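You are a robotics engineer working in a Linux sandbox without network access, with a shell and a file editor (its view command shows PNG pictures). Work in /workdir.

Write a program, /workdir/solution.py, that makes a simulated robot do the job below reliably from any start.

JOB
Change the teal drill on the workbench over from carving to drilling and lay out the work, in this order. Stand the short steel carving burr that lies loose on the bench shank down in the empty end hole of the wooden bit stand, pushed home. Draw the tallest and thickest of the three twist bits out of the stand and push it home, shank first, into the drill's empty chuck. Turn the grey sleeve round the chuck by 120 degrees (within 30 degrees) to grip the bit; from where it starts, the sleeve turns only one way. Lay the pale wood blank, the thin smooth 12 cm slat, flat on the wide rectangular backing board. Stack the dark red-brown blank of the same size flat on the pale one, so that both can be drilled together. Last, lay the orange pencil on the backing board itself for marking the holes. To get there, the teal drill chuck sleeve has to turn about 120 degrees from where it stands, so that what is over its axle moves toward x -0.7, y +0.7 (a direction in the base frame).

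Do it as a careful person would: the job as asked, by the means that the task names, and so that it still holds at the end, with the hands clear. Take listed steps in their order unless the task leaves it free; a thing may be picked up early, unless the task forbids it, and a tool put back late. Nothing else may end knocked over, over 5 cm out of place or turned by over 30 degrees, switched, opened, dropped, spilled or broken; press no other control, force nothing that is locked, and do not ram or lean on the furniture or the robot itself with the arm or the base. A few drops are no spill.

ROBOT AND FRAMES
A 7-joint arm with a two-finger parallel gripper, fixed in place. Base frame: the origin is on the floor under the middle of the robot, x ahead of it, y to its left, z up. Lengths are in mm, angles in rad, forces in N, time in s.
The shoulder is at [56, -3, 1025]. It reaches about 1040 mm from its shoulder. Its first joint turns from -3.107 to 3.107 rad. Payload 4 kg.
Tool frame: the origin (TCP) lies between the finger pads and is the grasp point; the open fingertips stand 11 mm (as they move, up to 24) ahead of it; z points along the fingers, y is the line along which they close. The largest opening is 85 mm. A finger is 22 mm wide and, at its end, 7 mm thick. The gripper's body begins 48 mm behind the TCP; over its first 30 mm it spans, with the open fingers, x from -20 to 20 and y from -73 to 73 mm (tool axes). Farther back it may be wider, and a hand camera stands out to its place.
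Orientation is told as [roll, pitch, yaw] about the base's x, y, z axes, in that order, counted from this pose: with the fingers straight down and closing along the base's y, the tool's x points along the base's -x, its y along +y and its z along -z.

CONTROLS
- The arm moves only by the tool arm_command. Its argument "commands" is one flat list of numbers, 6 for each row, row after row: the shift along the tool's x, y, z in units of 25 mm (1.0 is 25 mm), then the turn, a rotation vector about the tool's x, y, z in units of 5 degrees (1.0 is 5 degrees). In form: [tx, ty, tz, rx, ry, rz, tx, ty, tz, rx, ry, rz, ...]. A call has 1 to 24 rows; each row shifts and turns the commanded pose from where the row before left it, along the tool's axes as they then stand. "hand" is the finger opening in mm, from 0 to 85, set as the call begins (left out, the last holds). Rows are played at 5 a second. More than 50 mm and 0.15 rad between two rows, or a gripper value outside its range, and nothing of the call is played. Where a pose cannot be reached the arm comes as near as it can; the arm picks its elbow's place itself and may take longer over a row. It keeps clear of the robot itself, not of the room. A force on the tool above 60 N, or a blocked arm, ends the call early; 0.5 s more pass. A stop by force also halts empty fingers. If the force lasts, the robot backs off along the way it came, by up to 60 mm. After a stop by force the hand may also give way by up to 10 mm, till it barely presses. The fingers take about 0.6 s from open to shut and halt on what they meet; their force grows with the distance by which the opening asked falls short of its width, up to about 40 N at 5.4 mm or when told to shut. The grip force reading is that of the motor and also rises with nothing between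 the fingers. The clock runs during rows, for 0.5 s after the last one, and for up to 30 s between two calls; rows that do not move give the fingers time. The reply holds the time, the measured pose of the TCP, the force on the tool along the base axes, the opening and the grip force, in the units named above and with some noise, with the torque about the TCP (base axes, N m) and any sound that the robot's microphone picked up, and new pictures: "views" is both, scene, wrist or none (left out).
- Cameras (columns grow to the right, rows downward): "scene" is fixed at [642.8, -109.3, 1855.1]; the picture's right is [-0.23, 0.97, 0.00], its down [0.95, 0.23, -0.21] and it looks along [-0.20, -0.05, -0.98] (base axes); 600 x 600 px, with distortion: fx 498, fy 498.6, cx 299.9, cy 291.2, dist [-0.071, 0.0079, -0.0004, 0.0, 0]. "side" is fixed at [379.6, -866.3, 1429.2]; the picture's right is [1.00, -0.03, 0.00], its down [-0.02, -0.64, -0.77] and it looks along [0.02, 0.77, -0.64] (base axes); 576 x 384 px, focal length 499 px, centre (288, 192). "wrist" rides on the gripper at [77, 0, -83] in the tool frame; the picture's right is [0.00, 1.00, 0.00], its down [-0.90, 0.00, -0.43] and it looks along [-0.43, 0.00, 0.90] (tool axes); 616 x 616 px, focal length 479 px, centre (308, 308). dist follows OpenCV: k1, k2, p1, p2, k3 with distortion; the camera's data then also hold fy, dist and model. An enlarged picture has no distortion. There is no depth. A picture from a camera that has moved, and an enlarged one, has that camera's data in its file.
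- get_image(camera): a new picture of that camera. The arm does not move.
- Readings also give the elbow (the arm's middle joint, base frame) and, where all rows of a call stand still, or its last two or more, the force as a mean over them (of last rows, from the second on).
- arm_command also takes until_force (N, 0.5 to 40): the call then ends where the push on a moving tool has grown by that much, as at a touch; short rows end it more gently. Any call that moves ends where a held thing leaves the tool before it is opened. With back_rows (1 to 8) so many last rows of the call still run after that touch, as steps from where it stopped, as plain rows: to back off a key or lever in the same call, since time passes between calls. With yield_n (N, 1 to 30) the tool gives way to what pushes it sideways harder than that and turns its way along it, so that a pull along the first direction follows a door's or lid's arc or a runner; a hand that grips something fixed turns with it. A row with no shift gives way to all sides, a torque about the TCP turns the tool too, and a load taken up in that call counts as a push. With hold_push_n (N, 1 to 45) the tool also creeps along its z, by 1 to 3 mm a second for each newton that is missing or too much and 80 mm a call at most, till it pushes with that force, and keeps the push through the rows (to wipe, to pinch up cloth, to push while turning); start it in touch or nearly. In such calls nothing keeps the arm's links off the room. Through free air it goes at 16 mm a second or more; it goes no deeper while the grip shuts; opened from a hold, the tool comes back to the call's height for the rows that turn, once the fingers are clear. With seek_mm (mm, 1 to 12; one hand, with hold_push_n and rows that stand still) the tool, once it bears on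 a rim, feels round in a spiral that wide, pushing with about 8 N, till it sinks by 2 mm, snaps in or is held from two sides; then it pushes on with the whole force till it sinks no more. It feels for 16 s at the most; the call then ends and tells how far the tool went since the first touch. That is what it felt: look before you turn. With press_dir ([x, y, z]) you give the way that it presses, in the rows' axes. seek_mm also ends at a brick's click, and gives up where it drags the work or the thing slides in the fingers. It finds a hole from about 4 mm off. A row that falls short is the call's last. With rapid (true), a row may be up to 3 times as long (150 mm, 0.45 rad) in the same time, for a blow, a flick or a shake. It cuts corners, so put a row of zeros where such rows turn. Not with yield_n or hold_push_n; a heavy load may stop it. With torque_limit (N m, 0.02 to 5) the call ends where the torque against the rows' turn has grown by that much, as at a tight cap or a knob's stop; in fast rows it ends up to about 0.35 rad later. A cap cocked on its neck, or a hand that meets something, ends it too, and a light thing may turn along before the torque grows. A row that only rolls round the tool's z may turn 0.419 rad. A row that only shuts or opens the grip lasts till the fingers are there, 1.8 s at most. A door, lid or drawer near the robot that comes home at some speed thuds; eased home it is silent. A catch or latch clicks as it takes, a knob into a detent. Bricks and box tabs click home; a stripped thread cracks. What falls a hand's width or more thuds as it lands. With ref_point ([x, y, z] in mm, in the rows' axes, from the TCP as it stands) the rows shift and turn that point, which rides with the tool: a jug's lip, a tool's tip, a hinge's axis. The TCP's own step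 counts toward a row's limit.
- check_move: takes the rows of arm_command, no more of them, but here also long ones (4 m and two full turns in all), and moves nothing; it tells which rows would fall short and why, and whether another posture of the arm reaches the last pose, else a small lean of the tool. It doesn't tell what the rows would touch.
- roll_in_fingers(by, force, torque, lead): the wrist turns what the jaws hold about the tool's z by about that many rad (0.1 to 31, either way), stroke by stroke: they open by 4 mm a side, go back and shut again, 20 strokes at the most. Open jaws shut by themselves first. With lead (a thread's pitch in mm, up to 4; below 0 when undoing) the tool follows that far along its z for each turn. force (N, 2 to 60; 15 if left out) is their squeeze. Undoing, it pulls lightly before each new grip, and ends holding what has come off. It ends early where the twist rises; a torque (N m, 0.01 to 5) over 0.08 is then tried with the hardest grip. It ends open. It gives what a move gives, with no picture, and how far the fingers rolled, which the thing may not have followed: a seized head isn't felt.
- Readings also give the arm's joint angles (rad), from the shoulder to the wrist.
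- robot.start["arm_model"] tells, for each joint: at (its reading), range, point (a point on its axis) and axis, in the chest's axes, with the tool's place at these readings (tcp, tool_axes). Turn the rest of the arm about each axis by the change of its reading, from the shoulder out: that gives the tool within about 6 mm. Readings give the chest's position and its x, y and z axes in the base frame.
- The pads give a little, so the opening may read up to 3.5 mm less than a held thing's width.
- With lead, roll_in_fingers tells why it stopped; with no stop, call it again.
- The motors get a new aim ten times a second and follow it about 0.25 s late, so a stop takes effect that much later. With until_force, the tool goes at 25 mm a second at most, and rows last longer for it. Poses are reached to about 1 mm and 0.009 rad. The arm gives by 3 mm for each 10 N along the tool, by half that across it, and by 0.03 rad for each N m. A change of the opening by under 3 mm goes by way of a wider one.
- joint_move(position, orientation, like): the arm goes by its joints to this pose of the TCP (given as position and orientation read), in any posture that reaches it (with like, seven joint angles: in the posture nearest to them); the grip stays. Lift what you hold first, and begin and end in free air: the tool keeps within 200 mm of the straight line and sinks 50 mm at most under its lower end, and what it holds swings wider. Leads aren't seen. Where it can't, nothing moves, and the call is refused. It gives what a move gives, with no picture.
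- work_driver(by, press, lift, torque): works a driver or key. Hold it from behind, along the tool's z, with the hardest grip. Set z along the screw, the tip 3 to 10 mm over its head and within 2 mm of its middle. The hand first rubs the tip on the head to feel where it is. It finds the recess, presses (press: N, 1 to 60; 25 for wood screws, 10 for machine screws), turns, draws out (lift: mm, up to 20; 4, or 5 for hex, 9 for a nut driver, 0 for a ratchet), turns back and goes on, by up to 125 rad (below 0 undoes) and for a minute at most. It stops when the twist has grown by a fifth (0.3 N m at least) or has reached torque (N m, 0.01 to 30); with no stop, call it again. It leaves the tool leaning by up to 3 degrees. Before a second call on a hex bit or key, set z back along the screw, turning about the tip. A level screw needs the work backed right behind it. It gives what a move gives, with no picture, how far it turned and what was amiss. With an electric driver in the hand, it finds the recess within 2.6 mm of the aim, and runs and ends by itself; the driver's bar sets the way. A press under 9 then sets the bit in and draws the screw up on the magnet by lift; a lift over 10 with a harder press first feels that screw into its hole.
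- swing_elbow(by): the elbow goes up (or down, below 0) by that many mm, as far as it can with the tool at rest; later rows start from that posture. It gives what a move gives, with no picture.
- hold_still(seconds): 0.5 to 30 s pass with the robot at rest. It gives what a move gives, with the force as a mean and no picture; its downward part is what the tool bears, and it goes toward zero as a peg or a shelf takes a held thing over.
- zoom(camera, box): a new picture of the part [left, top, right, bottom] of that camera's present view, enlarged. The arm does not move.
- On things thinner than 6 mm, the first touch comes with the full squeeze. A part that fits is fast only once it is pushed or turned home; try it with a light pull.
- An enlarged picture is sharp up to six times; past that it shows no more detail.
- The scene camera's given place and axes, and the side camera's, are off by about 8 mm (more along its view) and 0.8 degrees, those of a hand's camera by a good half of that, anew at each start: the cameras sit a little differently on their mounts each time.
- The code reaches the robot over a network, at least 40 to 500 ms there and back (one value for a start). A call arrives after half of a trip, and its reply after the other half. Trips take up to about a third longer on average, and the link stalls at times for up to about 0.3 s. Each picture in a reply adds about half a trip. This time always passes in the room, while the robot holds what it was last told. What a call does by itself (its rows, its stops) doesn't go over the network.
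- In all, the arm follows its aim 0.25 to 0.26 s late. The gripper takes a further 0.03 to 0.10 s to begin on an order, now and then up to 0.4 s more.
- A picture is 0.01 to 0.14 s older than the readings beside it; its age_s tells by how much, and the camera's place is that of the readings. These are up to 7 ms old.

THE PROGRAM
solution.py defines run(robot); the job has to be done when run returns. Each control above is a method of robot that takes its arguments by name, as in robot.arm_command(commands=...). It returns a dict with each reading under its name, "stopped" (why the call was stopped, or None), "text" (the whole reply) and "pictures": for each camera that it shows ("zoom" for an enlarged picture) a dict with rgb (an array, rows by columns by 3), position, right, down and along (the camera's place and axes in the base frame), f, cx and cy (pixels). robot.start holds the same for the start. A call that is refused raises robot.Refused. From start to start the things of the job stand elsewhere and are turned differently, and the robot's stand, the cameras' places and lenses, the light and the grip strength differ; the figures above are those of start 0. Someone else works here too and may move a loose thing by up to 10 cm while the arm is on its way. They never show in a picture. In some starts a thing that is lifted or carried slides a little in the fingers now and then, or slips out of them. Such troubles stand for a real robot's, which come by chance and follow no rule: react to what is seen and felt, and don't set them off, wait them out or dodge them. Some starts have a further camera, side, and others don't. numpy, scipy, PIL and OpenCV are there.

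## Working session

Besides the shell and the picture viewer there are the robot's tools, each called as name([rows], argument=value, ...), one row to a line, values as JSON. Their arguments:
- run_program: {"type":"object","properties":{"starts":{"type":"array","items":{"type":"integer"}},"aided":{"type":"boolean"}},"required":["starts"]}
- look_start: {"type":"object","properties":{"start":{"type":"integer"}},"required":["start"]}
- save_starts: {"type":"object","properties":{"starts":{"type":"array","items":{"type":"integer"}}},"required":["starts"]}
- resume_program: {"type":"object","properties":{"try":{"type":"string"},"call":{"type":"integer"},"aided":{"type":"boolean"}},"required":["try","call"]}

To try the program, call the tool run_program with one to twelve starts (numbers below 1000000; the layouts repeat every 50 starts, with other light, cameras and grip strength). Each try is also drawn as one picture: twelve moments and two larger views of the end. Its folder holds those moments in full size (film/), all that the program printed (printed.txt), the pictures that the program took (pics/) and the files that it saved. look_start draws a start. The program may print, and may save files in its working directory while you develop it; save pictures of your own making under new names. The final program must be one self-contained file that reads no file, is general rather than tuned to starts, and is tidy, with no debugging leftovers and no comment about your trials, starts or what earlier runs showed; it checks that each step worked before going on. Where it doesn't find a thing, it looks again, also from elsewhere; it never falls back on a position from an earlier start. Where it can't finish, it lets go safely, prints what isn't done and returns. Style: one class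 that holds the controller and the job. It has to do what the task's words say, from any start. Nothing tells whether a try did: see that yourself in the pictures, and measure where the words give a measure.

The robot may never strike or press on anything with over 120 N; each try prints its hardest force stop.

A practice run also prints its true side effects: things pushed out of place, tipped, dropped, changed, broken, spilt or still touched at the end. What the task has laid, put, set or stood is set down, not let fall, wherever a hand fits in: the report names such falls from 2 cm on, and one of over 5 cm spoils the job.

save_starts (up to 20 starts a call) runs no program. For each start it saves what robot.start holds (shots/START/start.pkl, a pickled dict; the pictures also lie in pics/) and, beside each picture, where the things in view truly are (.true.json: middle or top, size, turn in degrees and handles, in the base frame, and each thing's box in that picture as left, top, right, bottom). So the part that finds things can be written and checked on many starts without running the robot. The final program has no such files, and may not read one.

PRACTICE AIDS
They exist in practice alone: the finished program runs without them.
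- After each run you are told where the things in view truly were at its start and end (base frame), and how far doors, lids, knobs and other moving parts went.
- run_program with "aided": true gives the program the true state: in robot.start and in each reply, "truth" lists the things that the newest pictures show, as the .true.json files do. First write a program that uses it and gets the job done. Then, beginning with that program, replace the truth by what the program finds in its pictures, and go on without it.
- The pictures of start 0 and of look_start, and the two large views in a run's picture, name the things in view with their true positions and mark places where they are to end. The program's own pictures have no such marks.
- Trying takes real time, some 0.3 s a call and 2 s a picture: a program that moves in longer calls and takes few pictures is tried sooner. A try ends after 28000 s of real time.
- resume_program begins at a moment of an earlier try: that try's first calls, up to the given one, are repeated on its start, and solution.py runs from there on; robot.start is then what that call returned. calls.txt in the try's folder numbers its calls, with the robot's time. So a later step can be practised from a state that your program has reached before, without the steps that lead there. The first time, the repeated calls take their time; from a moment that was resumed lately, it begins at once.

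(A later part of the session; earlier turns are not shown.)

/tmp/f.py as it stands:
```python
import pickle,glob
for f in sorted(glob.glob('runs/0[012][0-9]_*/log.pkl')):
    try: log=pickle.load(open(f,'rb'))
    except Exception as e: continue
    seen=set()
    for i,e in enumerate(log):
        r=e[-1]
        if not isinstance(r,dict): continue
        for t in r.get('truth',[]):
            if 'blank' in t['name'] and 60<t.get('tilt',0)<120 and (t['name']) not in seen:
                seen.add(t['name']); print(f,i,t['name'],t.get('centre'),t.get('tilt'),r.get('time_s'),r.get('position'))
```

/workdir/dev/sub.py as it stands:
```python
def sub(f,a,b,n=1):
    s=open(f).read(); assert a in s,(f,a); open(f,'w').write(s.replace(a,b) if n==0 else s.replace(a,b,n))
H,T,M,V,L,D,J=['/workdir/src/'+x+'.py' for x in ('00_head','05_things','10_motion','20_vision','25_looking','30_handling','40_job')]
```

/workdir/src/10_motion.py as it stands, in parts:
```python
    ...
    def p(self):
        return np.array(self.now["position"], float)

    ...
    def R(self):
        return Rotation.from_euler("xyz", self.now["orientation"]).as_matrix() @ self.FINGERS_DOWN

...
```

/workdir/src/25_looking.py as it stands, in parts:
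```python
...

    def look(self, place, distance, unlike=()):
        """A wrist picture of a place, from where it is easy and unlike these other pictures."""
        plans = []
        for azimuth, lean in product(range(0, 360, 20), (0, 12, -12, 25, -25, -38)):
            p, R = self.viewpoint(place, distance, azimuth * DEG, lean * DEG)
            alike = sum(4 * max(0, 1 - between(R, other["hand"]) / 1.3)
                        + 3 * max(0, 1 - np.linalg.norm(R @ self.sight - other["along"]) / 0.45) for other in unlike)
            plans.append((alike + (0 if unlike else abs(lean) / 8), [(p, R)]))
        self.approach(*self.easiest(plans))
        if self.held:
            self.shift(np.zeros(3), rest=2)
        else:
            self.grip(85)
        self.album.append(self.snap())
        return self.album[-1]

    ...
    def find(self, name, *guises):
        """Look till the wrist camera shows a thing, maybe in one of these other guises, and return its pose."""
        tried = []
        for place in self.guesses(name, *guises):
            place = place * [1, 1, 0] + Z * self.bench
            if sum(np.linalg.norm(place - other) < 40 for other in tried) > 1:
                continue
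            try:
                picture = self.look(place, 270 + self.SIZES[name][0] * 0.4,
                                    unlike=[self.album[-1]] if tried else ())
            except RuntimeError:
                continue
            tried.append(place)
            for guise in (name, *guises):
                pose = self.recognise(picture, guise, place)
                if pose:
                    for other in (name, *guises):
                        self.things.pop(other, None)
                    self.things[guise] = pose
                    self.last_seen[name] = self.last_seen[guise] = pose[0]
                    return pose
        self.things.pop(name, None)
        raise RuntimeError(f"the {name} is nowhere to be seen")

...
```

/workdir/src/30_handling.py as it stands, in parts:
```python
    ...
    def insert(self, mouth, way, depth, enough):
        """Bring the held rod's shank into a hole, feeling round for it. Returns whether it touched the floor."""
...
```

View /tmp/v/o.png

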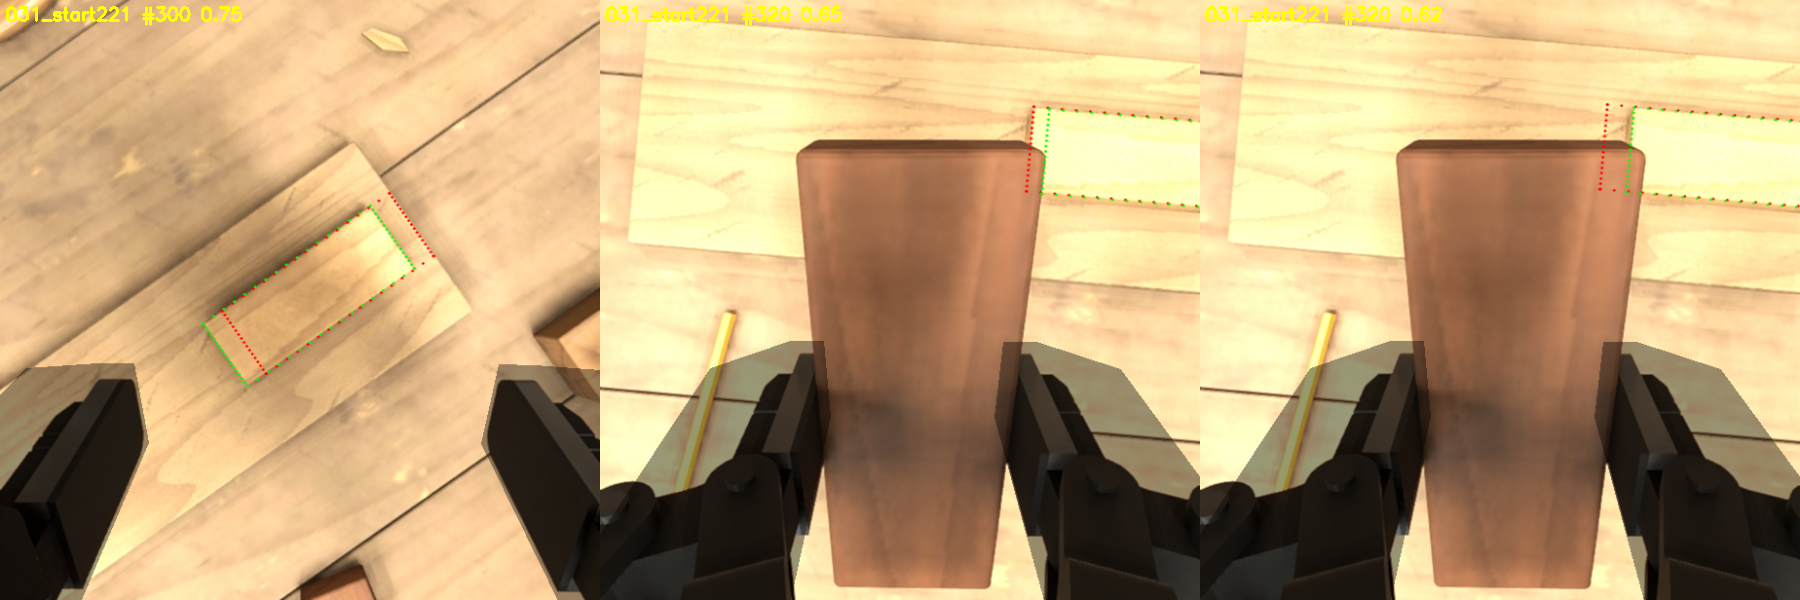

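```bash
cd /workdir; cat src/00_head.py src/05_things.py; cat src/10_motion.py
```

```text
"""Change a drill over from carving to drilling and lay out the work.

Lengths are in mm, angles in rad and forces in N, in the robot's base frame
unless a name says otherwise. A pose is a pair (position, rotation matrix).
A thing's x axis runs along it; a slab's pose is the middle of its top face.
"""
from collections import deque
from contextlib import suppress
from itertools import product

import cv2
import numpy as np
from scipy import ndimage
from scipy.optimize import least_squares
from scipy.spatial.transform import Rotation

X, Y, Z = np.eye(3)
DEG = np.pi / 180


def unit(v):
    v = np.asarray(v, float)
    return v / np.linalg.norm(v, axis=-1, keepdims=True)


def turn(rotvec):
    return Rotation.from_rotvec(rotvec).as_matrix()


def rotvec(matrix):
    return Rotation.from_matrix(matrix).as_rotvec()


def between(a, b):
    """The angle between two rotations."""
    return np.arccos(np.clip((np.trace(a.T @ b) - 1) / 2, -1, 1))


def heading(angle):
    return np.array([np.cos(angle), np.sin(angle), 0.0])


def bearing(v):
    return np.arctan2(v[1], v[0])


def level(v):
    """The horizontal direction of v."""
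    return unit(v * [1, 1, 0])


def frame(z, x):
    """The rotation with this z axis and an x axis as near to x as can be."""
    z = unit(z)
    x = unit(x - z * (x @ z))
    return np.column_stack([x, np.cross(z, x), z])


def compose(outer, inner):
    return outer[0] + outer[1] @ inner[0], outer[1] @ inner[1]


def inverse(pose):
    return -pose[0] @ pose[1], pose[1].T


def along(pose, x):
    """The point at x on a thing's long axis."""
    return pose[0] + pose[1][:, 0] * x


def blur(layer, sigma):
    return cv2.GaussianBlur(layer, (0, 0), max(sigma, 0.01))


class DrillChangeover:
    """The arm's controller, what it sees, and the job."""

    # The hand, in the tool frame; balls are (x, y, z, radius).
    FINGERS_DOWN = np.diag([-1.0, 1.0, -1.0])
    HAND_BALLS = np.array([[0, 35, 5, 22], [0, -35, 5, 22], [0, 52, -60, 22], [0, -52, -60, 22],
                           [0, 0, -65, 22], [77, 0, -90, 35], [0, 0, -105, 42], [55, 0, -175, 45],
                           [0, 0, -175, 48], [0, 0, -245, 48], [0, 0, -310, 58]], float)
    PAST_LOAD = unit([-0.2, 0.42, 1])       # a line of sight that a held thing leaves free
    PAD = 11.0              # half the width of a finger
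    HEADROOM = 160.0        # of the hand over the bench while it travels
    SWIVELS = np.arange(-70, 71, 10) * DEG
    SHIFTS = (0, 14, -14)   # fits begin at these places along a thing, as its rings and holes repeat
    TRIES = 9               # for each step of the job
    # Where a rod feels for a hole: (in the plane of the jaws, across it) from where it should be.
    POKES = ((0, 0), (1.8, 0), (-1.8, 0), (0.9, 1.6), (-0.9, 1.6), (0.9, -1.6), (-0.9, -1.6), (3.6, 0),
             (-3.6, 0), (2.7, 1.6), (-2.7, 1.6), (2.7, -1.6), (-2.7, -1.6), (5.4, 0), (-5.4, 0))

    # Length, width and height of the things; the pencil's allows for a point at either end.
    SIZES = {"board": (360, 130, 22), "pale blank": (120, 45, 18), "dark blank": (120, 45, 18),
             "stand": (125, 50, 34), "pencil": (157, 7.6, 7), "burr": (52, 6, 6), "bit": (98, 6, 6),
             "drill": (160, 42, 70), "pale blank on edge": (120, 18, 45), "dark blank on edge": (120, 18, 45)}
    SLABS = ("board", "stand", "pale blank", "dark blank", "pale blank on edge", "dark blank on edge")
    # Round things: their profile (place along, radius), and the rings that show on them.
    ROUNDS = {
        "burr": ([(-26, 3), (12, 3), (15, 3.3), (19, 2.8), (23, 1.4), (26, 0)], [(-26, 2.7), (12, 2.8)]),
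        "bit": ([(-49, 3), (47, 3), (49, 0)], [(-49, 2.7), (-15, 3)]),
        "shank": ([(-49, 2.93), (-15, 2.93)], [(-49, 2.7), (-15, 3)]),
        "pencil": ([(-61.5, 3.8), (61.5, 3.8)], [(-61.5, 3.6), (61.5, 3.6)]),
        "drill": ([(-1, 21.5), (24, 21.5), (31, 21), (65, 21), (66, 17.2), (72, 17), (78, 15.8), (85, 10)],
                  [(23.7, 21.3), (38.7, 20.6), (55, 20.6)]),
    }
    HOLES, HOLE_RADIUS, HOLE_DEPTH = (-42, -14, 14, 42), 4.5, 26.0
    SLEEVE, CHUCK_MOUTH, CHUCK_DEPTH = 46.0, 90.0, 34.0
    SLEEVE_TURN = 120 * DEG

    # Brightness, redness and yellowness from red, green and blue.
    OPPONENTS = np.float32([[1 / 3, 1, 0], [1 / 3, -1, 1], [1 / 3, 0, -1]])
    # Usual value and spread of these, against the bench's wood, and of the roughness.
    COLOURS = {
        "bench": ((-0.03, 0, 0, 0.03), (0.25, 0.03, 0.03, 0.05)),
        "board": ((0.08, 0, 0.03, 0.02), (0.08, 0.03, 0.025, 0.03)),
        "pale": ((0.21, 0.02, 0.08, 0.035), (0.12, 0.06, 0.04, 0.03)),
        "dark": ((-0.18, 0.14, 0.05, 0.025), (0.12, 0.03, 0.04, 0.03)),
        "stand": ((-0.19, 0.05, 0.06, 0.095), (0.15, 0.025, 0.03, 0.03)),
        "orange": ((0.05, 0.05, 0.25, 0.2), (0.2, 0.08, 0.09, 0.12)),
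        "steel": ((-0.04, -0.065, -0.095, 0.21), (0.25, 0.03, 0.04, 0.1)),
        "sleeve": ((-0.35, -0.085, -0.115, 0.14), (0.15, 0.03, 0.04, 0.08)),
        "gearbox": ((0.25, -0.12, -0.16, 0.09), (0.2, 0.04, 0.05, 0.06)),
        "teal": ((-0.05, -0.14, -0.12, 0.12), (0.15, 0.04, 0.04, 0.06)),
    }
    # Things from above: the score of a good likeness, and their parts (length, width, colour).
    LOOKS = {
        "board": (0.7, [(120, 130, "board")] * 3),
        "pale blank": (0.65, [(40, 45, "pale")] * 3),
        "dark blank": (0.65, [(40, 45, "dark")] * 3),
        "pale blank on edge": (0.55, [(40, 18, "pale")] * 3),
        "dark blank on edge": (0.55, [(40, 18, "dark")] * 3),
        "stand": (0.62, [(42, 50, "stand")] * 3),
        "pencil": (0.6, [(44, 8, "orange")] * 3),
        "burr": (0.7, [(24, 6, "steel")] * 2),
        "bit": (0.7, [(32, 6, "steel")] * 3),
        "drill": (0.25, [(40, 74, "teal"), (40, 66, "gearbox"), (30, 44, "gearbox"), (36, 42, "sleeve"),
                         (16, 31, "steel")]),
    }

    # The share of a thing's outline that a picture has to show.
    SURE = {"board": 0.45, "pale blank": 0.5, "dark blank": 0.5, "stand": 0.35, "pencil": 0.5, "burr": 0.38,
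            "bit": 0.35, "drill": 0.42, "pale blank on edge": 0.62, "dark blank on edge": 0.62}
    # Things that the bench has look-alikes of: short of this likeness, more of the outline has to show.
    PLAIN = {"board": 0.55, "burr": 0.7}
    # How far a held thing is off its seat, as a spread (see fit): as gripped, and after a slide.
    SLIDES = {
        "burr": ((3, 0.5, 0.5, 0, 1, 0.5), (6, 0.5, 0.7, 0, 7, 0.5)),
        "bit": ((0.7, 0.5, 0.5, 0, 4, 0.5), (6, 0.5, 1.5, 0, 7, 0.5)),
        "pale blank": ((2, 0.5, 1, 0, 0.5, 0.5), (4, 0.5, 6, 0, 1.5, 0.5)),
        "dark blank": ((2, 0.5, 1, 0, 0.5, 0.5), (4, 0.5, 6, 0, 1.5, 0.5)),
        "pencil": ((1, 0.5, 0.5, 0, 2, 1), (5, 0.5, 3, 0, 8, 3)),
    }

    # Ways to grip a lying thing: the sides that the camera may be on, the hand's pitch (camera up
    # above 0), the place along the thing, and the skew of the jaws. The best come first.
    GRIPS = {
        "burr": ((1,), (-15, -12, -9, -6, -20, -25), (-2,), (0,)),
        "bit": ((-1,), (10, 0, 20, 30, -10), (20, 32, 8), (0, 20, -20)),
        "pale blank": ((1, -1), (0, 15, 30, 45), (0, 20, -20), (0, 15, -15, 30, -30)),
        "dark blank": ((1, -1), (0, 15, 30, 45), (0, 20, -20), (0, 15, -15, 30, -30)),
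        "pencil": ((1, -1), (0, 15, 30, 45, 55), (0, 35, -35), (0, 15, -15, 30, -30, 45, -45)),
    }

    def __init__(self, robot):
        self.robot, self.now = robot, robot.start
        self.load_arm_model(robot.start)
        self.aim = self.p, self.R
        camera = robot.start["pictures"]["wrist"]
        self.lens, self.sight = (camera["position"] - self.p) @ self.R, camera["along"] @ self.R
        self.mount = np.zeros(6)    # how the hand camera is off its given seat
        self.bench = 800.0          # a workbench's height, measured anew with the camera's seat
        self.album = deque([], 8)   # the latest looks
        self.things = {}            # the poses of the things that stand or lie
        self.bulk = {"drill": [((-110, 0, 0), (220, 80, 80))]}      # their further boxes (middle, size)
        self.last_seen = {}
        self.mirages = []           # (name, place) of finds that closer looks did not bear out
        self.balked = []            # poses at which the hand met something
        self.hold(None)
        self.haven = None           # the hand's pose in which to put down what it holds
        self.at_hole = None         # the hand's pose in which the burr is in its hole
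        self.tallest = None         # the mouth of the hole with the tallest bit, as last seen clearly
        self.bit_hole = None        # the same, kept from when the bit is first reached for
        self.turned = 0.0           # the sleeve, so far
        self.setbacks = 0           # in the present step

    # ------------------------------------------------------------------ readings

    @property
    def p(self):
        return np.array(self.now["position"], float)

    @property
    def R(self):
        return Rotation.from_euler("xyz", self.now["orientation"]).as_matrix() @ self.FINGERS_DOWN

    @property
    def hand(self):
        return self.p, self.R

    @property
    def q(self):
        return np.array(self.now["joint angles"], float)

    @property
    def force(self):
        return np.array(self.now.get("mean force", self.now["contact_force"]), float)

    def hold(self, name, seat=None):
        """Keep in mind what the fingers hold, and its pose in the tool frame."""
        self.held, self.seat, self.load_balls = name, seat, np.zeros((0, 4))
        if name:
            length, width, _ = self.SIZES[name]
            self.load_balls = np.array([[*along(seat, x), width / 2] for x in (-length / 2, length / 2)])
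            self.things.pop(name, None)

    def note(self, reply):
        """Keep a reply's readings, and notice when the held thing is gone."""
        self.now, name = reply, self.held
        if name:
            self.last_seen[name] = compose(self.hand, self.seat)[0]
            if reply["width"] < 0.55 * self.SIZES[name][1] or "held thing left" in (reply["stopped"] or ""):
                self.aim = self.hand
                self.hold(None)
                raise InterruptedError(f"the {name} slipped out of the fingers")

    # ---------------------------------------------------------------- kinematics

    def load_arm_model(self, start):
        model = start["arm_model"]
        axes, origin = np.array(start["chest axes"]).T, np.array(start["chest position"])
        self.joint_zero, self.joint_range = np.array(model["at"]), np.array(model["range"])
        self.joint_points = np.array(model["point"]) @ axes.T + origin
        self.joint_axes = unit(np.array(model["axis"]) @ axes.T)
        self.model_tool = axes @ model["tcp"] + origin, axes @ np.array(model["tool_axes"]).T
        (tcp,), (self.upright,), (joints,) = self.forward(np.zeros((1, 7)))
        self.shoulder = np.r_[joints[0, :2], joints[1, 2]]
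        self.links = np.diff([joints[1, 2], joints[3, 2], joints[5, 2], tcp[2]])

    def forward(self, qs):
        """Tool positions, tool rotations and joint places for rows of joint angles."""
        R, t, joints = np.tile(np.eye(3), (len(qs), 1, 1)), np.zeros((len(qs), 3)), []
        for point, axis, angle in zip(self.joint_points, self.joint_axes, (qs - self.joint_zero).T):
            joints.append(R @ point + t)
            R = R @ turn(np.outer(angle, axis))
            t = joints[-1] - R @ point
        return R @ self.model_tool[0] + t, R @ self.model_tool[1], np.stack(joints, 1)

    def postures(self, p, R):
        """Joint angles for each swivel of the elbow; None if out of reach."""
        upper, fore, hand = self.links
        wrist = p - R[:, 2] * hand - self.shoulder
        span, way = np.linalg.norm(wrist), unit(wrist)
        bend = (span ** 2 - upper ** 2 - fore ** 2) / (2 * upper * fore)
        if abs(bend) > 0.97:
            return None
        along = (upper + fore * bend) * upper / span
        up = unit(Z - way * way[2])
        side = np.outer(np.cos(self.SWIVELS), up) + np.outer(np.sin(self.SWIVELS), np.cross(way, up))
        z = (along * way + np.sqrt(upper ** 2 - along ** 2) * side) / upper
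        x = unit((wrist - z * upper) / fore - z * bend)
        arm = np.stack([x, np.cross(z, x), z], -1)
        elbow = np.arccos(bend)
        rest = (arm @ turn(Y * elbow)).transpose(0, 2, 1) @ R @ self.upright.T

        def zyz(m):
            return np.stack([np.arctan2(m[:, 1, 2], m[:, 0, 2]), np.arccos(np.clip(m[:, 2, 2], -1, 1)),
                             np.arctan2(m[:, 2, 1], -m[:, 2, 0])], -1)

        return np.c_[zyz(arm) * [1, 1, -1], np.full(len(z), elbow), zyz(rest) * [-1, 1, -1]]

    def tip(self, opening):
        """How far the fingertips stand ahead of the TCP."""
        return np.interp(opening, [25, 55, 70, 85], [24, 20.2, 16.5, 11])

    def lowest(self, p, R):
        """Height of the lowest point of the hand and of what it carries."""
        balls = np.vstack([self.HAND_BALLS, self.load_balls])
        return p[..., 2] + (R[..., 2, :] @ balls[:, :3].T - balls[:, 3]).min(-1)

    def aloft(self, p, R):
        """The pose over this one in which the hand clears all that is on the bench."""
        p = p + Z * max(0.0, self.bench + self.HEADROOM - self.lowest(p, R))
        upper, fore, hand = self.links
        wrist = p - R[:, 2] * hand - self.shoulder
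        flat = np.hypot(*wrist[:2])
        near, far = (np.sqrt(max((share * (upper + fore)) ** 2 - wrist[2] ** 2, 0)) for share in (0.48, 0.97))
        return p + level(wrist) * (np.clip(flat, near, far) - flat), R

    def clash(self, p, R, opening):
        """A penalty for how near the hand comes to the bench and the known things on it."""
        fingers = [[x, side * (opening / 2 + y), self.tip(opening) - z, radius] for side in (1, -1)
                   for x, y, z, radius in ((7, 4, 5, 4), (-7, 4, 5, 4), (0, 12, 32, 12))]
        balls = np.vstack([fingers, self.HAND_BALLS[2:]])
        middles = p + balls[:, :3] @ R.T
        gaps = [(middles[:, 2] - self.bench - balls[:, 3])[len(fingers):].min()]
        for name, (place, axes) in self.things.items():
            body = -Z * self.SIZES[name][2] / 2 * (name in self.SLABS), self.SIZES[name]
            for middle, size in [body, *self.bulk.get(name, [])]:
                if place[2] + middle[2] + size[2] / 2 > middles[:, 2].min() - 4:
                    outside = np.abs((middles - place) @ axes - middle) - np.divide(size, 2)
                    gaps.append((np.linalg.norm(np.maximum(outside, 0), axis=1) - balls[:, 3]).min())
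        return np.interp(gaps, [-20, 0, 3, 12], [60, 12, 2, 0]).sum()

    def rank(self, poses):
        """(cost, posture aloft) for ways to work through these poses, the easiest first."""
        options = []
        for pose in [*poses[::-1], self.aloft(*poses[0])]:
            options.insert(0, self.postures(*pose))
            if options[0] is None:
                return []
        qs = np.array(options)
        margin = np.minimum(qs - self.joint_range[:, 0], self.joint_range[:, 1] - qs).min((0, 2))
        leap = np.abs(np.diff(qs, axis=0)).max((0, 2))
        p, R = poses[-1]
        near, far = (np.hypot(*(place - self.shoulder)[:2]) for place in (p, p - R[:, 2] * self.links[2]))
        balked = sum(np.linalg.norm(p - other[0]) < 60 and between(R, other[1]) < 0.3 for other in self.balked)
        cost = (20 * np.maximum(0, 0.35 - margin) + self.SWIVELS ** 2 + 6 * max(0, 0.65 - qs[..., 3].min())
                + 4 * np.maximum(0, 0.5 - np.abs(qs[..., 5]).min(0)) + 3 * np.maximum(0, leap - 1)
                + 0.25 * np.abs(qs[0] - self.q).max(1) + max(0, far - max(near + 60, 500)) / 40 + 4 * balked)
        return [(cost[i], qs[0, i]) for i in np.argsort(cost) if margin[i] > 0.06 and leap[i] < 2.5]

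    def cheapest(self, plans):
        """Of (penalty, poses, ...) plans the one that suits the arm best, and its cost."""
        best, least = None, np.inf
        for plan in sorted(plans, key=lambda plan: plan[0]):
            if plan[0] >= least:
                break
            for cost, _ in self.rank(plan[1])[:1]:
                if plan[0] + cost < least:
                    best, least = plan, plan[0] + cost
        return best, least

    def easiest(self, plans):
        plan, _ = self.cheapest(plans)
        if plan is None:
            raise RuntimeError("the arm cannot reach it")
        return plan[1:]

    # -------------------------------------------------------------------- motion

    def command(self, rows, **options):
        for first in range(0, len(rows), 24):
            chunk = np.ravel(rows[first:first + 24]).tolist()
            self.note(self.robot.arm_command(commands=chunk, **options))
            if self.now["stopped"]:
                break

    def move(self, p, R=None, step=35.0, rest=0, **options):
        """A straight move of the commanded pose. Tells whether it ran to its end."""
        p0, R0 = self.aim
        R = R0 if R is None else R
        shift, spin = p - p0, rotvec(R0.T @ R)
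        count = max(1, int(np.ceil(max(np.linalg.norm(shift) / step, np.linalg.norm(spin) / 0.12))))
        rows = [np.r_[shift @ R0 @ turn(spin * i / count) / 25, spin / (5 * DEG)] / count for i in range(count)]
        self.command(rows + [np.zeros(6)] * rest, **options)
        if not self.now["stopped"]:
            self.aim = p, R
        elif "until_force" in options and np.linalg.norm(shift) > 0:
            self.aim = p0 + unit(shift) * ((self.p - p0) @ unit(shift)), R
        else:
            self.aim = self.hand
        return not self.now["stopped"]

    def shift(self, by, **options):
        return self.move(self.aim[0] + by, **options)

    def settle(self, p, R=None, within=0.6):
        """Go to a pose and trim the command till the measured pose is there."""
        R = self.aim[1] if R is None else R
        self.move(p, R, step=20, rest=1)
        for _ in range(5):
            miss = p - self.p
            if np.linalg.norm(miss) < within or np.linalg.norm(self.aim[0] - p) > 5:
                break
            self.move(self.aim[0] + 0.7 * miss, turn(0.5 * rotvec(R @ self.R.T)) @ self.aim[1], rest=1)

    def feel(self, by, force, step=0.8):
        """Creep on till something is touched. Tells whether it was."""
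        return not self.shift(by, step=step, until_force=force)

    def grip(self, opening):
        """Set the fingers' opening and return the width that they reach."""
        self.shift(np.zeros(3), rest=3, hand=float(opening))
        return self.now["width"]

    def rise(self):
        p, R = self.aloft(*self.aim)
        if np.linalg.norm(p - self.aim[0]) > 5:
            self.move(p, R)

    def joint_path(self, goal):
        """Postures that lead to the goal with the hand high, or None."""
        start = self.q
        for lift in (0.0, 0.2, 0.4, 0.6, 0.8):
            share = np.linspace(0, 1, 41)[:, None]
            path = start + share * (goal - start)
            arch = lift * np.sin(np.pi * share[:, 0]) ** 0.7
            path[:, 1] -= arch * 0.6
            path[:, 3] = np.maximum(path[:, 3] - arch * 0.4, 0.2)
            p, R, _ = self.forward(path)
            low = self.lowest(p, R)
            if low.min() > min(self.bench + self.HEADROOM, low[0], low[-1]) - 25:
                return path
        return None

    def follow(self, path, p, R):
        """Go along a joint path to the pose at its end, in legs that are nearly straight."""
        places, turns, _ = self.forward(path)
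        first, last = 0, len(path) - 1
        farthest = last
        while first < last:
            for end in range(farthest, first, -1):
                share = np.linspace(0, 1, end - first + 1)[:, None]
                direct = self.forward(path[first] + share * (path[end] - path[first]))[0]
                chord = places[first] + share * (places[end] - places[first])
                if (np.abs(direct - places[first:end + 1]).max() < 20
                        and np.linalg.norm(direct - chord, axis=1).max() < 130
                        and direct[:, 2].min() > chord[:, 2].min() - 25):
                    break
            pose = (p, R) if end == last else (places[end], turns[end])
            angles = Rotation.from_matrix(pose[1] @ self.FINGERS_DOWN).as_euler("xyz")
            try:
                self.note(self.robot.joint_move(position=pose[0].tolist(), orientation=angles.tolist(),
                                                like=path[end].tolist()))
            except self.robot.Refused:
                if end - first < 3:
                    return False
                farthest = (first + end) // 2
                continue
            if self.now["stopped"]:
                self.aim = self.hand
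                return False
            self.aim, first, farthest = pose, end, last
        return True

    def travel(self, poses):
        """Cross the bench aloft to over the first pose, in a posture that suits them all."""
        self.rise()
        for _, goal in self.rank(poses)[:8]:
            path = self.joint_path(goal)
            if path is not None and self.follow(path, *self.aloft(*poses[0])):
                return
        self.balked.append(poses[-1])
        raise RuntimeError("the arm finds no way there")

    def approach(self, poses):
        """Go to the first of these poses, the last of the way ready to stop at a touch."""
        p, R = poses[0]
        if np.linalg.norm(p - self.aim[0]) > 50 or between(R, self.aim[1]) > 0.4:
            self.travel(poses)
        if not self.move(p, R, step=10, until_force=7.0):
            self.balked.append(poses[-1])
            raise RuntimeError("something is in the hand's way")
```

```bash
cd /workdir; cat > /tmp/p.py <<'E'
from sub import *
sub(L,'''    def look(self, place, distance, unlike=()):
        """A wrist picture of a place, from where it is easy and unlike these other pictures."""
        plans = []
''','''    def look(self, place, distance, unlike=(), thing=None):
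        """A wrist picture of a place, from where it is easy and unlike these other pictures.

        Beside what is held, a thing in this pose shows whole only if it runs up the picture.
        """
        plans, lengthwise = [], thing[1][:, 0] if thing and self.held else np.zeros(3)
''')
sub(L,'''            plans.append((alike + (0 if unlike else abs(lean) / 8), [(p, R)]))
''','''            plans.append((alike + (0 if unlike else abs(lean) / 8) + 12 * abs(R[:, 1] @ lengthwise), [(p, R)]))
''')
sub(L,'''                                    unlike=[self.album[-1]] if tried else ())
''','''                                    [self.album[-1]] if tried else (), self.things.get(name))
''')
E
cd dev; python3 -c "import sys;sys.path.insert(0,'.');exec(open('/tmp/p.py').read())"; cd ..; grep -n "look(" src/*.py dev/diag*.py; cat dev/build.sh; grep -E '^(STEP|FOUND|SETB|  search)' runs/031_start219/diag.txt | cut -c1-170 | head -70
```

```text
src/25_looking.py:12:    def look(self, place, distance, unlike=(), thing=None):
src/25_looking.py:122:                picture = self.look(place, 270 + self.SIZES[name][0] * 0.4,
src/25_looking.py:143:            pictures.append(self.look(place + pose[1][:, 1] * aside, distance, unlike=pictures))
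#!/bin/bash
cd /workdir; cat src/*.py > solution.py
for f in "$@"; do cat dev/$f.py >> solution.py; done
python3 -c "import ast;ast.parse(open('solution.py').read())"; wc -l solution.py
STEP survey 0
  search stand scene [(0.76, [168.0, -445.0]), (0.38, [352.0, -821.0]), (0.28, [58.0, -191.0]), (0.28, [283.0, -311.0])] 1s
  search stand wrist [(0.9, [177.0, -433.0]), (0.16, [278.0, -548.0])] 0s
FOUND stand [ 178.7 -428.6  834. ] no truth
  search drill wrist [(0.44, [48.0, -547.0]), (0.4, [366.0, -524.0]), (0.34, [338.0, -457.0]), (0.33, [363.0, -577.0])] 1s
  search drill scene [(0.72, [360.0, -985.0]), (0.6, [-185.0, -295.0]), (0.56, [-171.0, -197.0]), (0.56, [274.0, -975.0])] 5s
  search drill scene [(0.94, [-76.0, -572.0]), (0.71, [360.0, -985.0]), (0.59, [593.0, -284.0]), (0.54, [298.0, -974.0])] 6s
  search drill wrist [(0.64, [-55.0, -551.0]), (0.35, [-161.0, -541.0]), (0.34, [-217.0, -607.0]), (0.27, [62.0, -544.0])] 0s
FOUND drill [ -54.3 -552.7  835. ] no truth
  search board wrist [(0.24, [150.0, -642.0]), (0.23, [30.0, -642.0]), (0.22, [86.0, -642.0]), (0.22, [282.0, -642.0])] 0s
  search board wrist [(0.17, [-71.0, -781.0]), (0.16, [35.0, -653.0])] 0s
  search board scene [(1.05, [435.0, -575.0]), (0.39, [27.0, -731.0]), (0.35, [599.0, -287.0]), (0.35, [387.0, -287.0])] 2s
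  search board wrist [(0.51, [441.0, -561.0]), (0.29, [584.0, -556.0]), (0.28, [360.0, -566.0]), (0.25, [500.0, -563.0])] 0s
FOUND board [ 442.  -560.7  822. ] no truth
  search pale blank wrist [(0.26, [326.0, -522.0]), (0.25, [197.0, -613.0]), (0.23, [286.0, -559.0]), (0.21, [218.0, -379.0])] 0s
  search pale blank wrist [(0.22, [-56.0, -748.0]), (0.21, [25.0, -442.0]), (0.2, [-2.0, -388.0]), (0.18, [-14.0, -622.0])] 0s
  search pale blank wrist [(0.34, [565.0, -520.0]), (0.31, [562.0, -607.0]), (0.27, [331.0, -607.0]), (0.26, [343.0, -520.0])] 0s
  search pale blank scene [(1.18, [284.0, -318.0]), (0.36, [316.0, -525.0]), (0.35, [556.0, -537.0]), (0.29, [280.0, -573.0])] 1s
  search pale blank wrist [(0.71, [293.0, -306.0]), (0.3, [385.0, -514.0]), (0.29, [304.0, -424.0]), (0.26, [327.0, -511.0])] 0s
FOUND pale blank [ 295.4 -303.6  818. ] no truth
  search dark blank wrist [(0.27, [176.0, -427.0])] 0s
  search dark blank wrist [] 0s
  search dark blank wrist [(1.07, [427.0, -420.0])] 0s
  search dark blank wrist [(0.74, [429.0, -414.0])] 0s
FOUND dark blank [ 427.6 -417.1  818. ] no truth
  search pencil wrist [(0.32, [10.0, -590.0]), (0.3, [267.0, -565.0]), (0.29, [42.0, -402.0]), (0.29, [92.0, -586.0])] 0s
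  search pencil wrist [(0.28, [-10.0, -595.0]), (0.28, [4.0, -406.0]), (0.24, [-70.0, -591.0]), (0.22, [69.0, -584.0])] 0s
  search pencil wrist [(0.38, [352.0, -816.0]), (0.36, [552.0, -627.0]), (0.35, [388.0, -633.0]), (0.35, [337.0, -630.0])] 1s
  search pencil wrist [(0.39, [291.0, -160.0]), (0.39, [338.0, -492.0]), (0.33, [164.0, -406.0]), (0.3, [298.0, -283.0])] 0s
  search pencil wrist [(0.4, [341.0, -494.0]), (0.39, [547.0, -494.0]), (0.36, [459.0, -494.0]), (0.32, [269.0, -494.0])] 0s
  search pencil scene [(1.32, [651.0, -281.0]), (0.42, [539.0, -515.0]), (0.41, [327.0, -515.0]), (0.39, [439.0, -515.0])] 5s
  search pencil wrist [(1.17, [660.0, -261.0]), (0.38, [552.0, -143.0]), (0.31, [593.0, -495.0]), (0.31, [808.0, -324.0])] 0s
FOUND pencil [ 666.1 -268.2  803.5] no truth
  search burr wrist [(0.3, [-7.0, -571.0]), (0.24, [58.0, -586.0]), (0.23, [16.0, -408.0]), (0.23, [85.0, -405.0])] 0s
  search burr wrist [(0.31, [-246.0, -510.0]), (0.3, [-95.0, -552.0]), (0.29, [-211.0, -657.0]), (0.26, [-268.0, -564.0])] 0s
  search burr wrist [(0.3, [678.0, -605.0]), (0.28, [305.0, -811.0]), (0.26, [552.0, -635.0]), (0.25, [458.0, -436.0])] 0s
  search burr wrist [(0.29, [163.0, -397.0]), (0.26, [420.0, -484.0]), (0.25, [208.0, -194.0]), (0.24, [324.0, -331.0])] 0s
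  search burr wrist [(0.25, [515.0, -488.0]), (0.23, [515.0, -270.0]), (0.22, [391.0, -500.0]), (0.22, [335.0, -410.0])] 0s
  search burr wrist [(0.35, [854.0, -299.0]), (0.34, [817.0, -246.0]), (0.25, [486.0, -210.0]), (0.24, [678.0, -408.0])] 0s
  search burr scene [(0.68, [-234.0, -831.0]), (0.6, [597.0, -197.0]), (0.57, [199.0, -195.0]), (0.55, [564.0, -913.0])] 2s
  search burr scene [(0.6, [322.0, 35.0]), (0.58, [27.0, -371.0]), (0.57, [595.0, -197.0]), (0.53, [564.0, -913.0])] 2s
  search burr scene [(0.59, [199.0, -195.0]), (0.55, [564.0, -913.0]), (0.55, [595.0, -197.0]), (0.54, [27.0, -369.0])] 2s
  search burr wrist [(0.5, [-370.0, -736.0]), (0.47, [-237.0, -735.0]), (0.34, [-314.0, -829.0]), (0.28, [-280.0, -984.0])] 0s
  search burr wrist [(0.28, [540.0, -157.0]), (0.27, [450.0, -149.0]), (0.22, [670.0, -216.0]), (0.19, [464.0, -214.0])] 0s
  search burr wrist [(0.38, [74.0, -201.0]), (0.38, [188.0, -202.0]), (0.35, [160.0, -48.0]), (0.28, [344.0, -258.0])] 0s
  search burr wrist [(0.51, [43.0, -355.0]), (0.36, [45.0, -210.0]), (0.23, [-89.0, -398.0]), (0.22, [1.0, -404.0])] 0s
  search burr wrist [(0.42, [578.0, -196.0]), (0.28, [719.0, -307.0]), (0.26, [476.0, -208.0]), (0.23, [686.0, -214.0])] 0s
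  search burr wrist [(0.59, [172.0, -168.0]), (0.25, [268.0, -276.0]), (0.23, [182.0, -49.0]), (0.23, [50.0, -206.0])] 0s
  search burr wrist [(0.34, [177.0, 158.0]), (0.25, [308.0, -3.0]), (0.24, [257.0, -101.0]), (0.21, [229.0, 105.0])] 0s
  search burr wrist [(0.6, [41.0, -351.0]), (0.27, [175.0, -399.0]), (0.24, [84.0, -401.0]), (0.23, [-91.0, -401.0])] 0s
FOUND burr [  39.5 -352.   803. ] no truth
STEP stand_burr 0
  search stand wrist [(0.61, [180.0, -430.0]), (0.31, [276.0, -322.0]), (0.16, [90.0, -427.0])] 0s
FOUND stand [ 180.3 -427.4  834. ] no truth
  search burr wrist [(0.98, [40.0, -353.0]), (0.28, [166.0, -399.0]), (0.26, [154.0, -469.0]), (0.25, [-110.0, -407.0])] 0s
FOUND burr [  40.  -353.6  803. ] no truth
STEP chuck_bit 0
  search drill wrist [(0.64, [-47.0, -553.0]), (0.6, [-167.0, -545.0]), (0.39, [63.0, -556.0]), (0.33, [-116.0, -577.0])] 1s
FOUND drill [ -52.7 -553.8  835. ] no truth
  search stand wrist [(0.82, [179.0, -432.0]), (0.28, [280.0, -321.0]), (0.2, [92.0, -429.0])] 0s
FOUND stand [ 179.5 -429.9  834.3] no truth
  search drill wrist [(0.78, [-53.0, -554.0]), (0.37, [-165.0, -542.0]), (0.34, [-118.0, -561.0]), (0.32, [-215.0, -606.0])] 0s
FOUND drill [ -52.5 -553.5  836. ] no truth
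STEP turn_sleeve 0
STEP lay_pale 0
  search board wrist [(0.65, [448.0, -559.0]), (0.27, [372.0, -553.0]), (0.27, [519.0, -571.0]), (0.24, [292.0, -561.0])] 0s
FOUND board [ 449.9 -559.6  822. ] no truth
  search pale blank wrist [(1.0, [295.0, -305.0]), (0.23, [325.0, -512.0]), (0.22, [427.0, -415.0]), (0.22, [351.0, -110.0])] 0s
FOUND pale blank [ 295.6 -304.7  818. ] no truth
  search pale blank wrist [(0.49, [346.0, -557.0]), (0.29, [295.0, -563.0]), (0.29, [209.0, -622.0]), (0.27, [331.0, -608.0])] 0s
```

```bash
cd /workdir; dev/build.sh diag; ls runs | grep -E '^0(2[89]|3[0-9])_' | sed 's/.*start//' | awk '{c[$1%50]++} END{for(i=0;i<40;i++) printf "%d:%d ", i, c[i]; print ""}'
```

```text
1330 solution.py
0:1 1:1 2:1 3:1 4:1 5:1 6:1 7:1 8:1 9:1 10:1 11:0 12:1 13:1 14:4 15:1 16:1 17:0 18:1 19:1 20:1 21:1 22:2 23:1 24:0 25:1 26:0 27:1 28:0 29:0 30:1 31:4 32:0 33:0 34:0 35:1 36:1 37:1 38:1 39:1 
```

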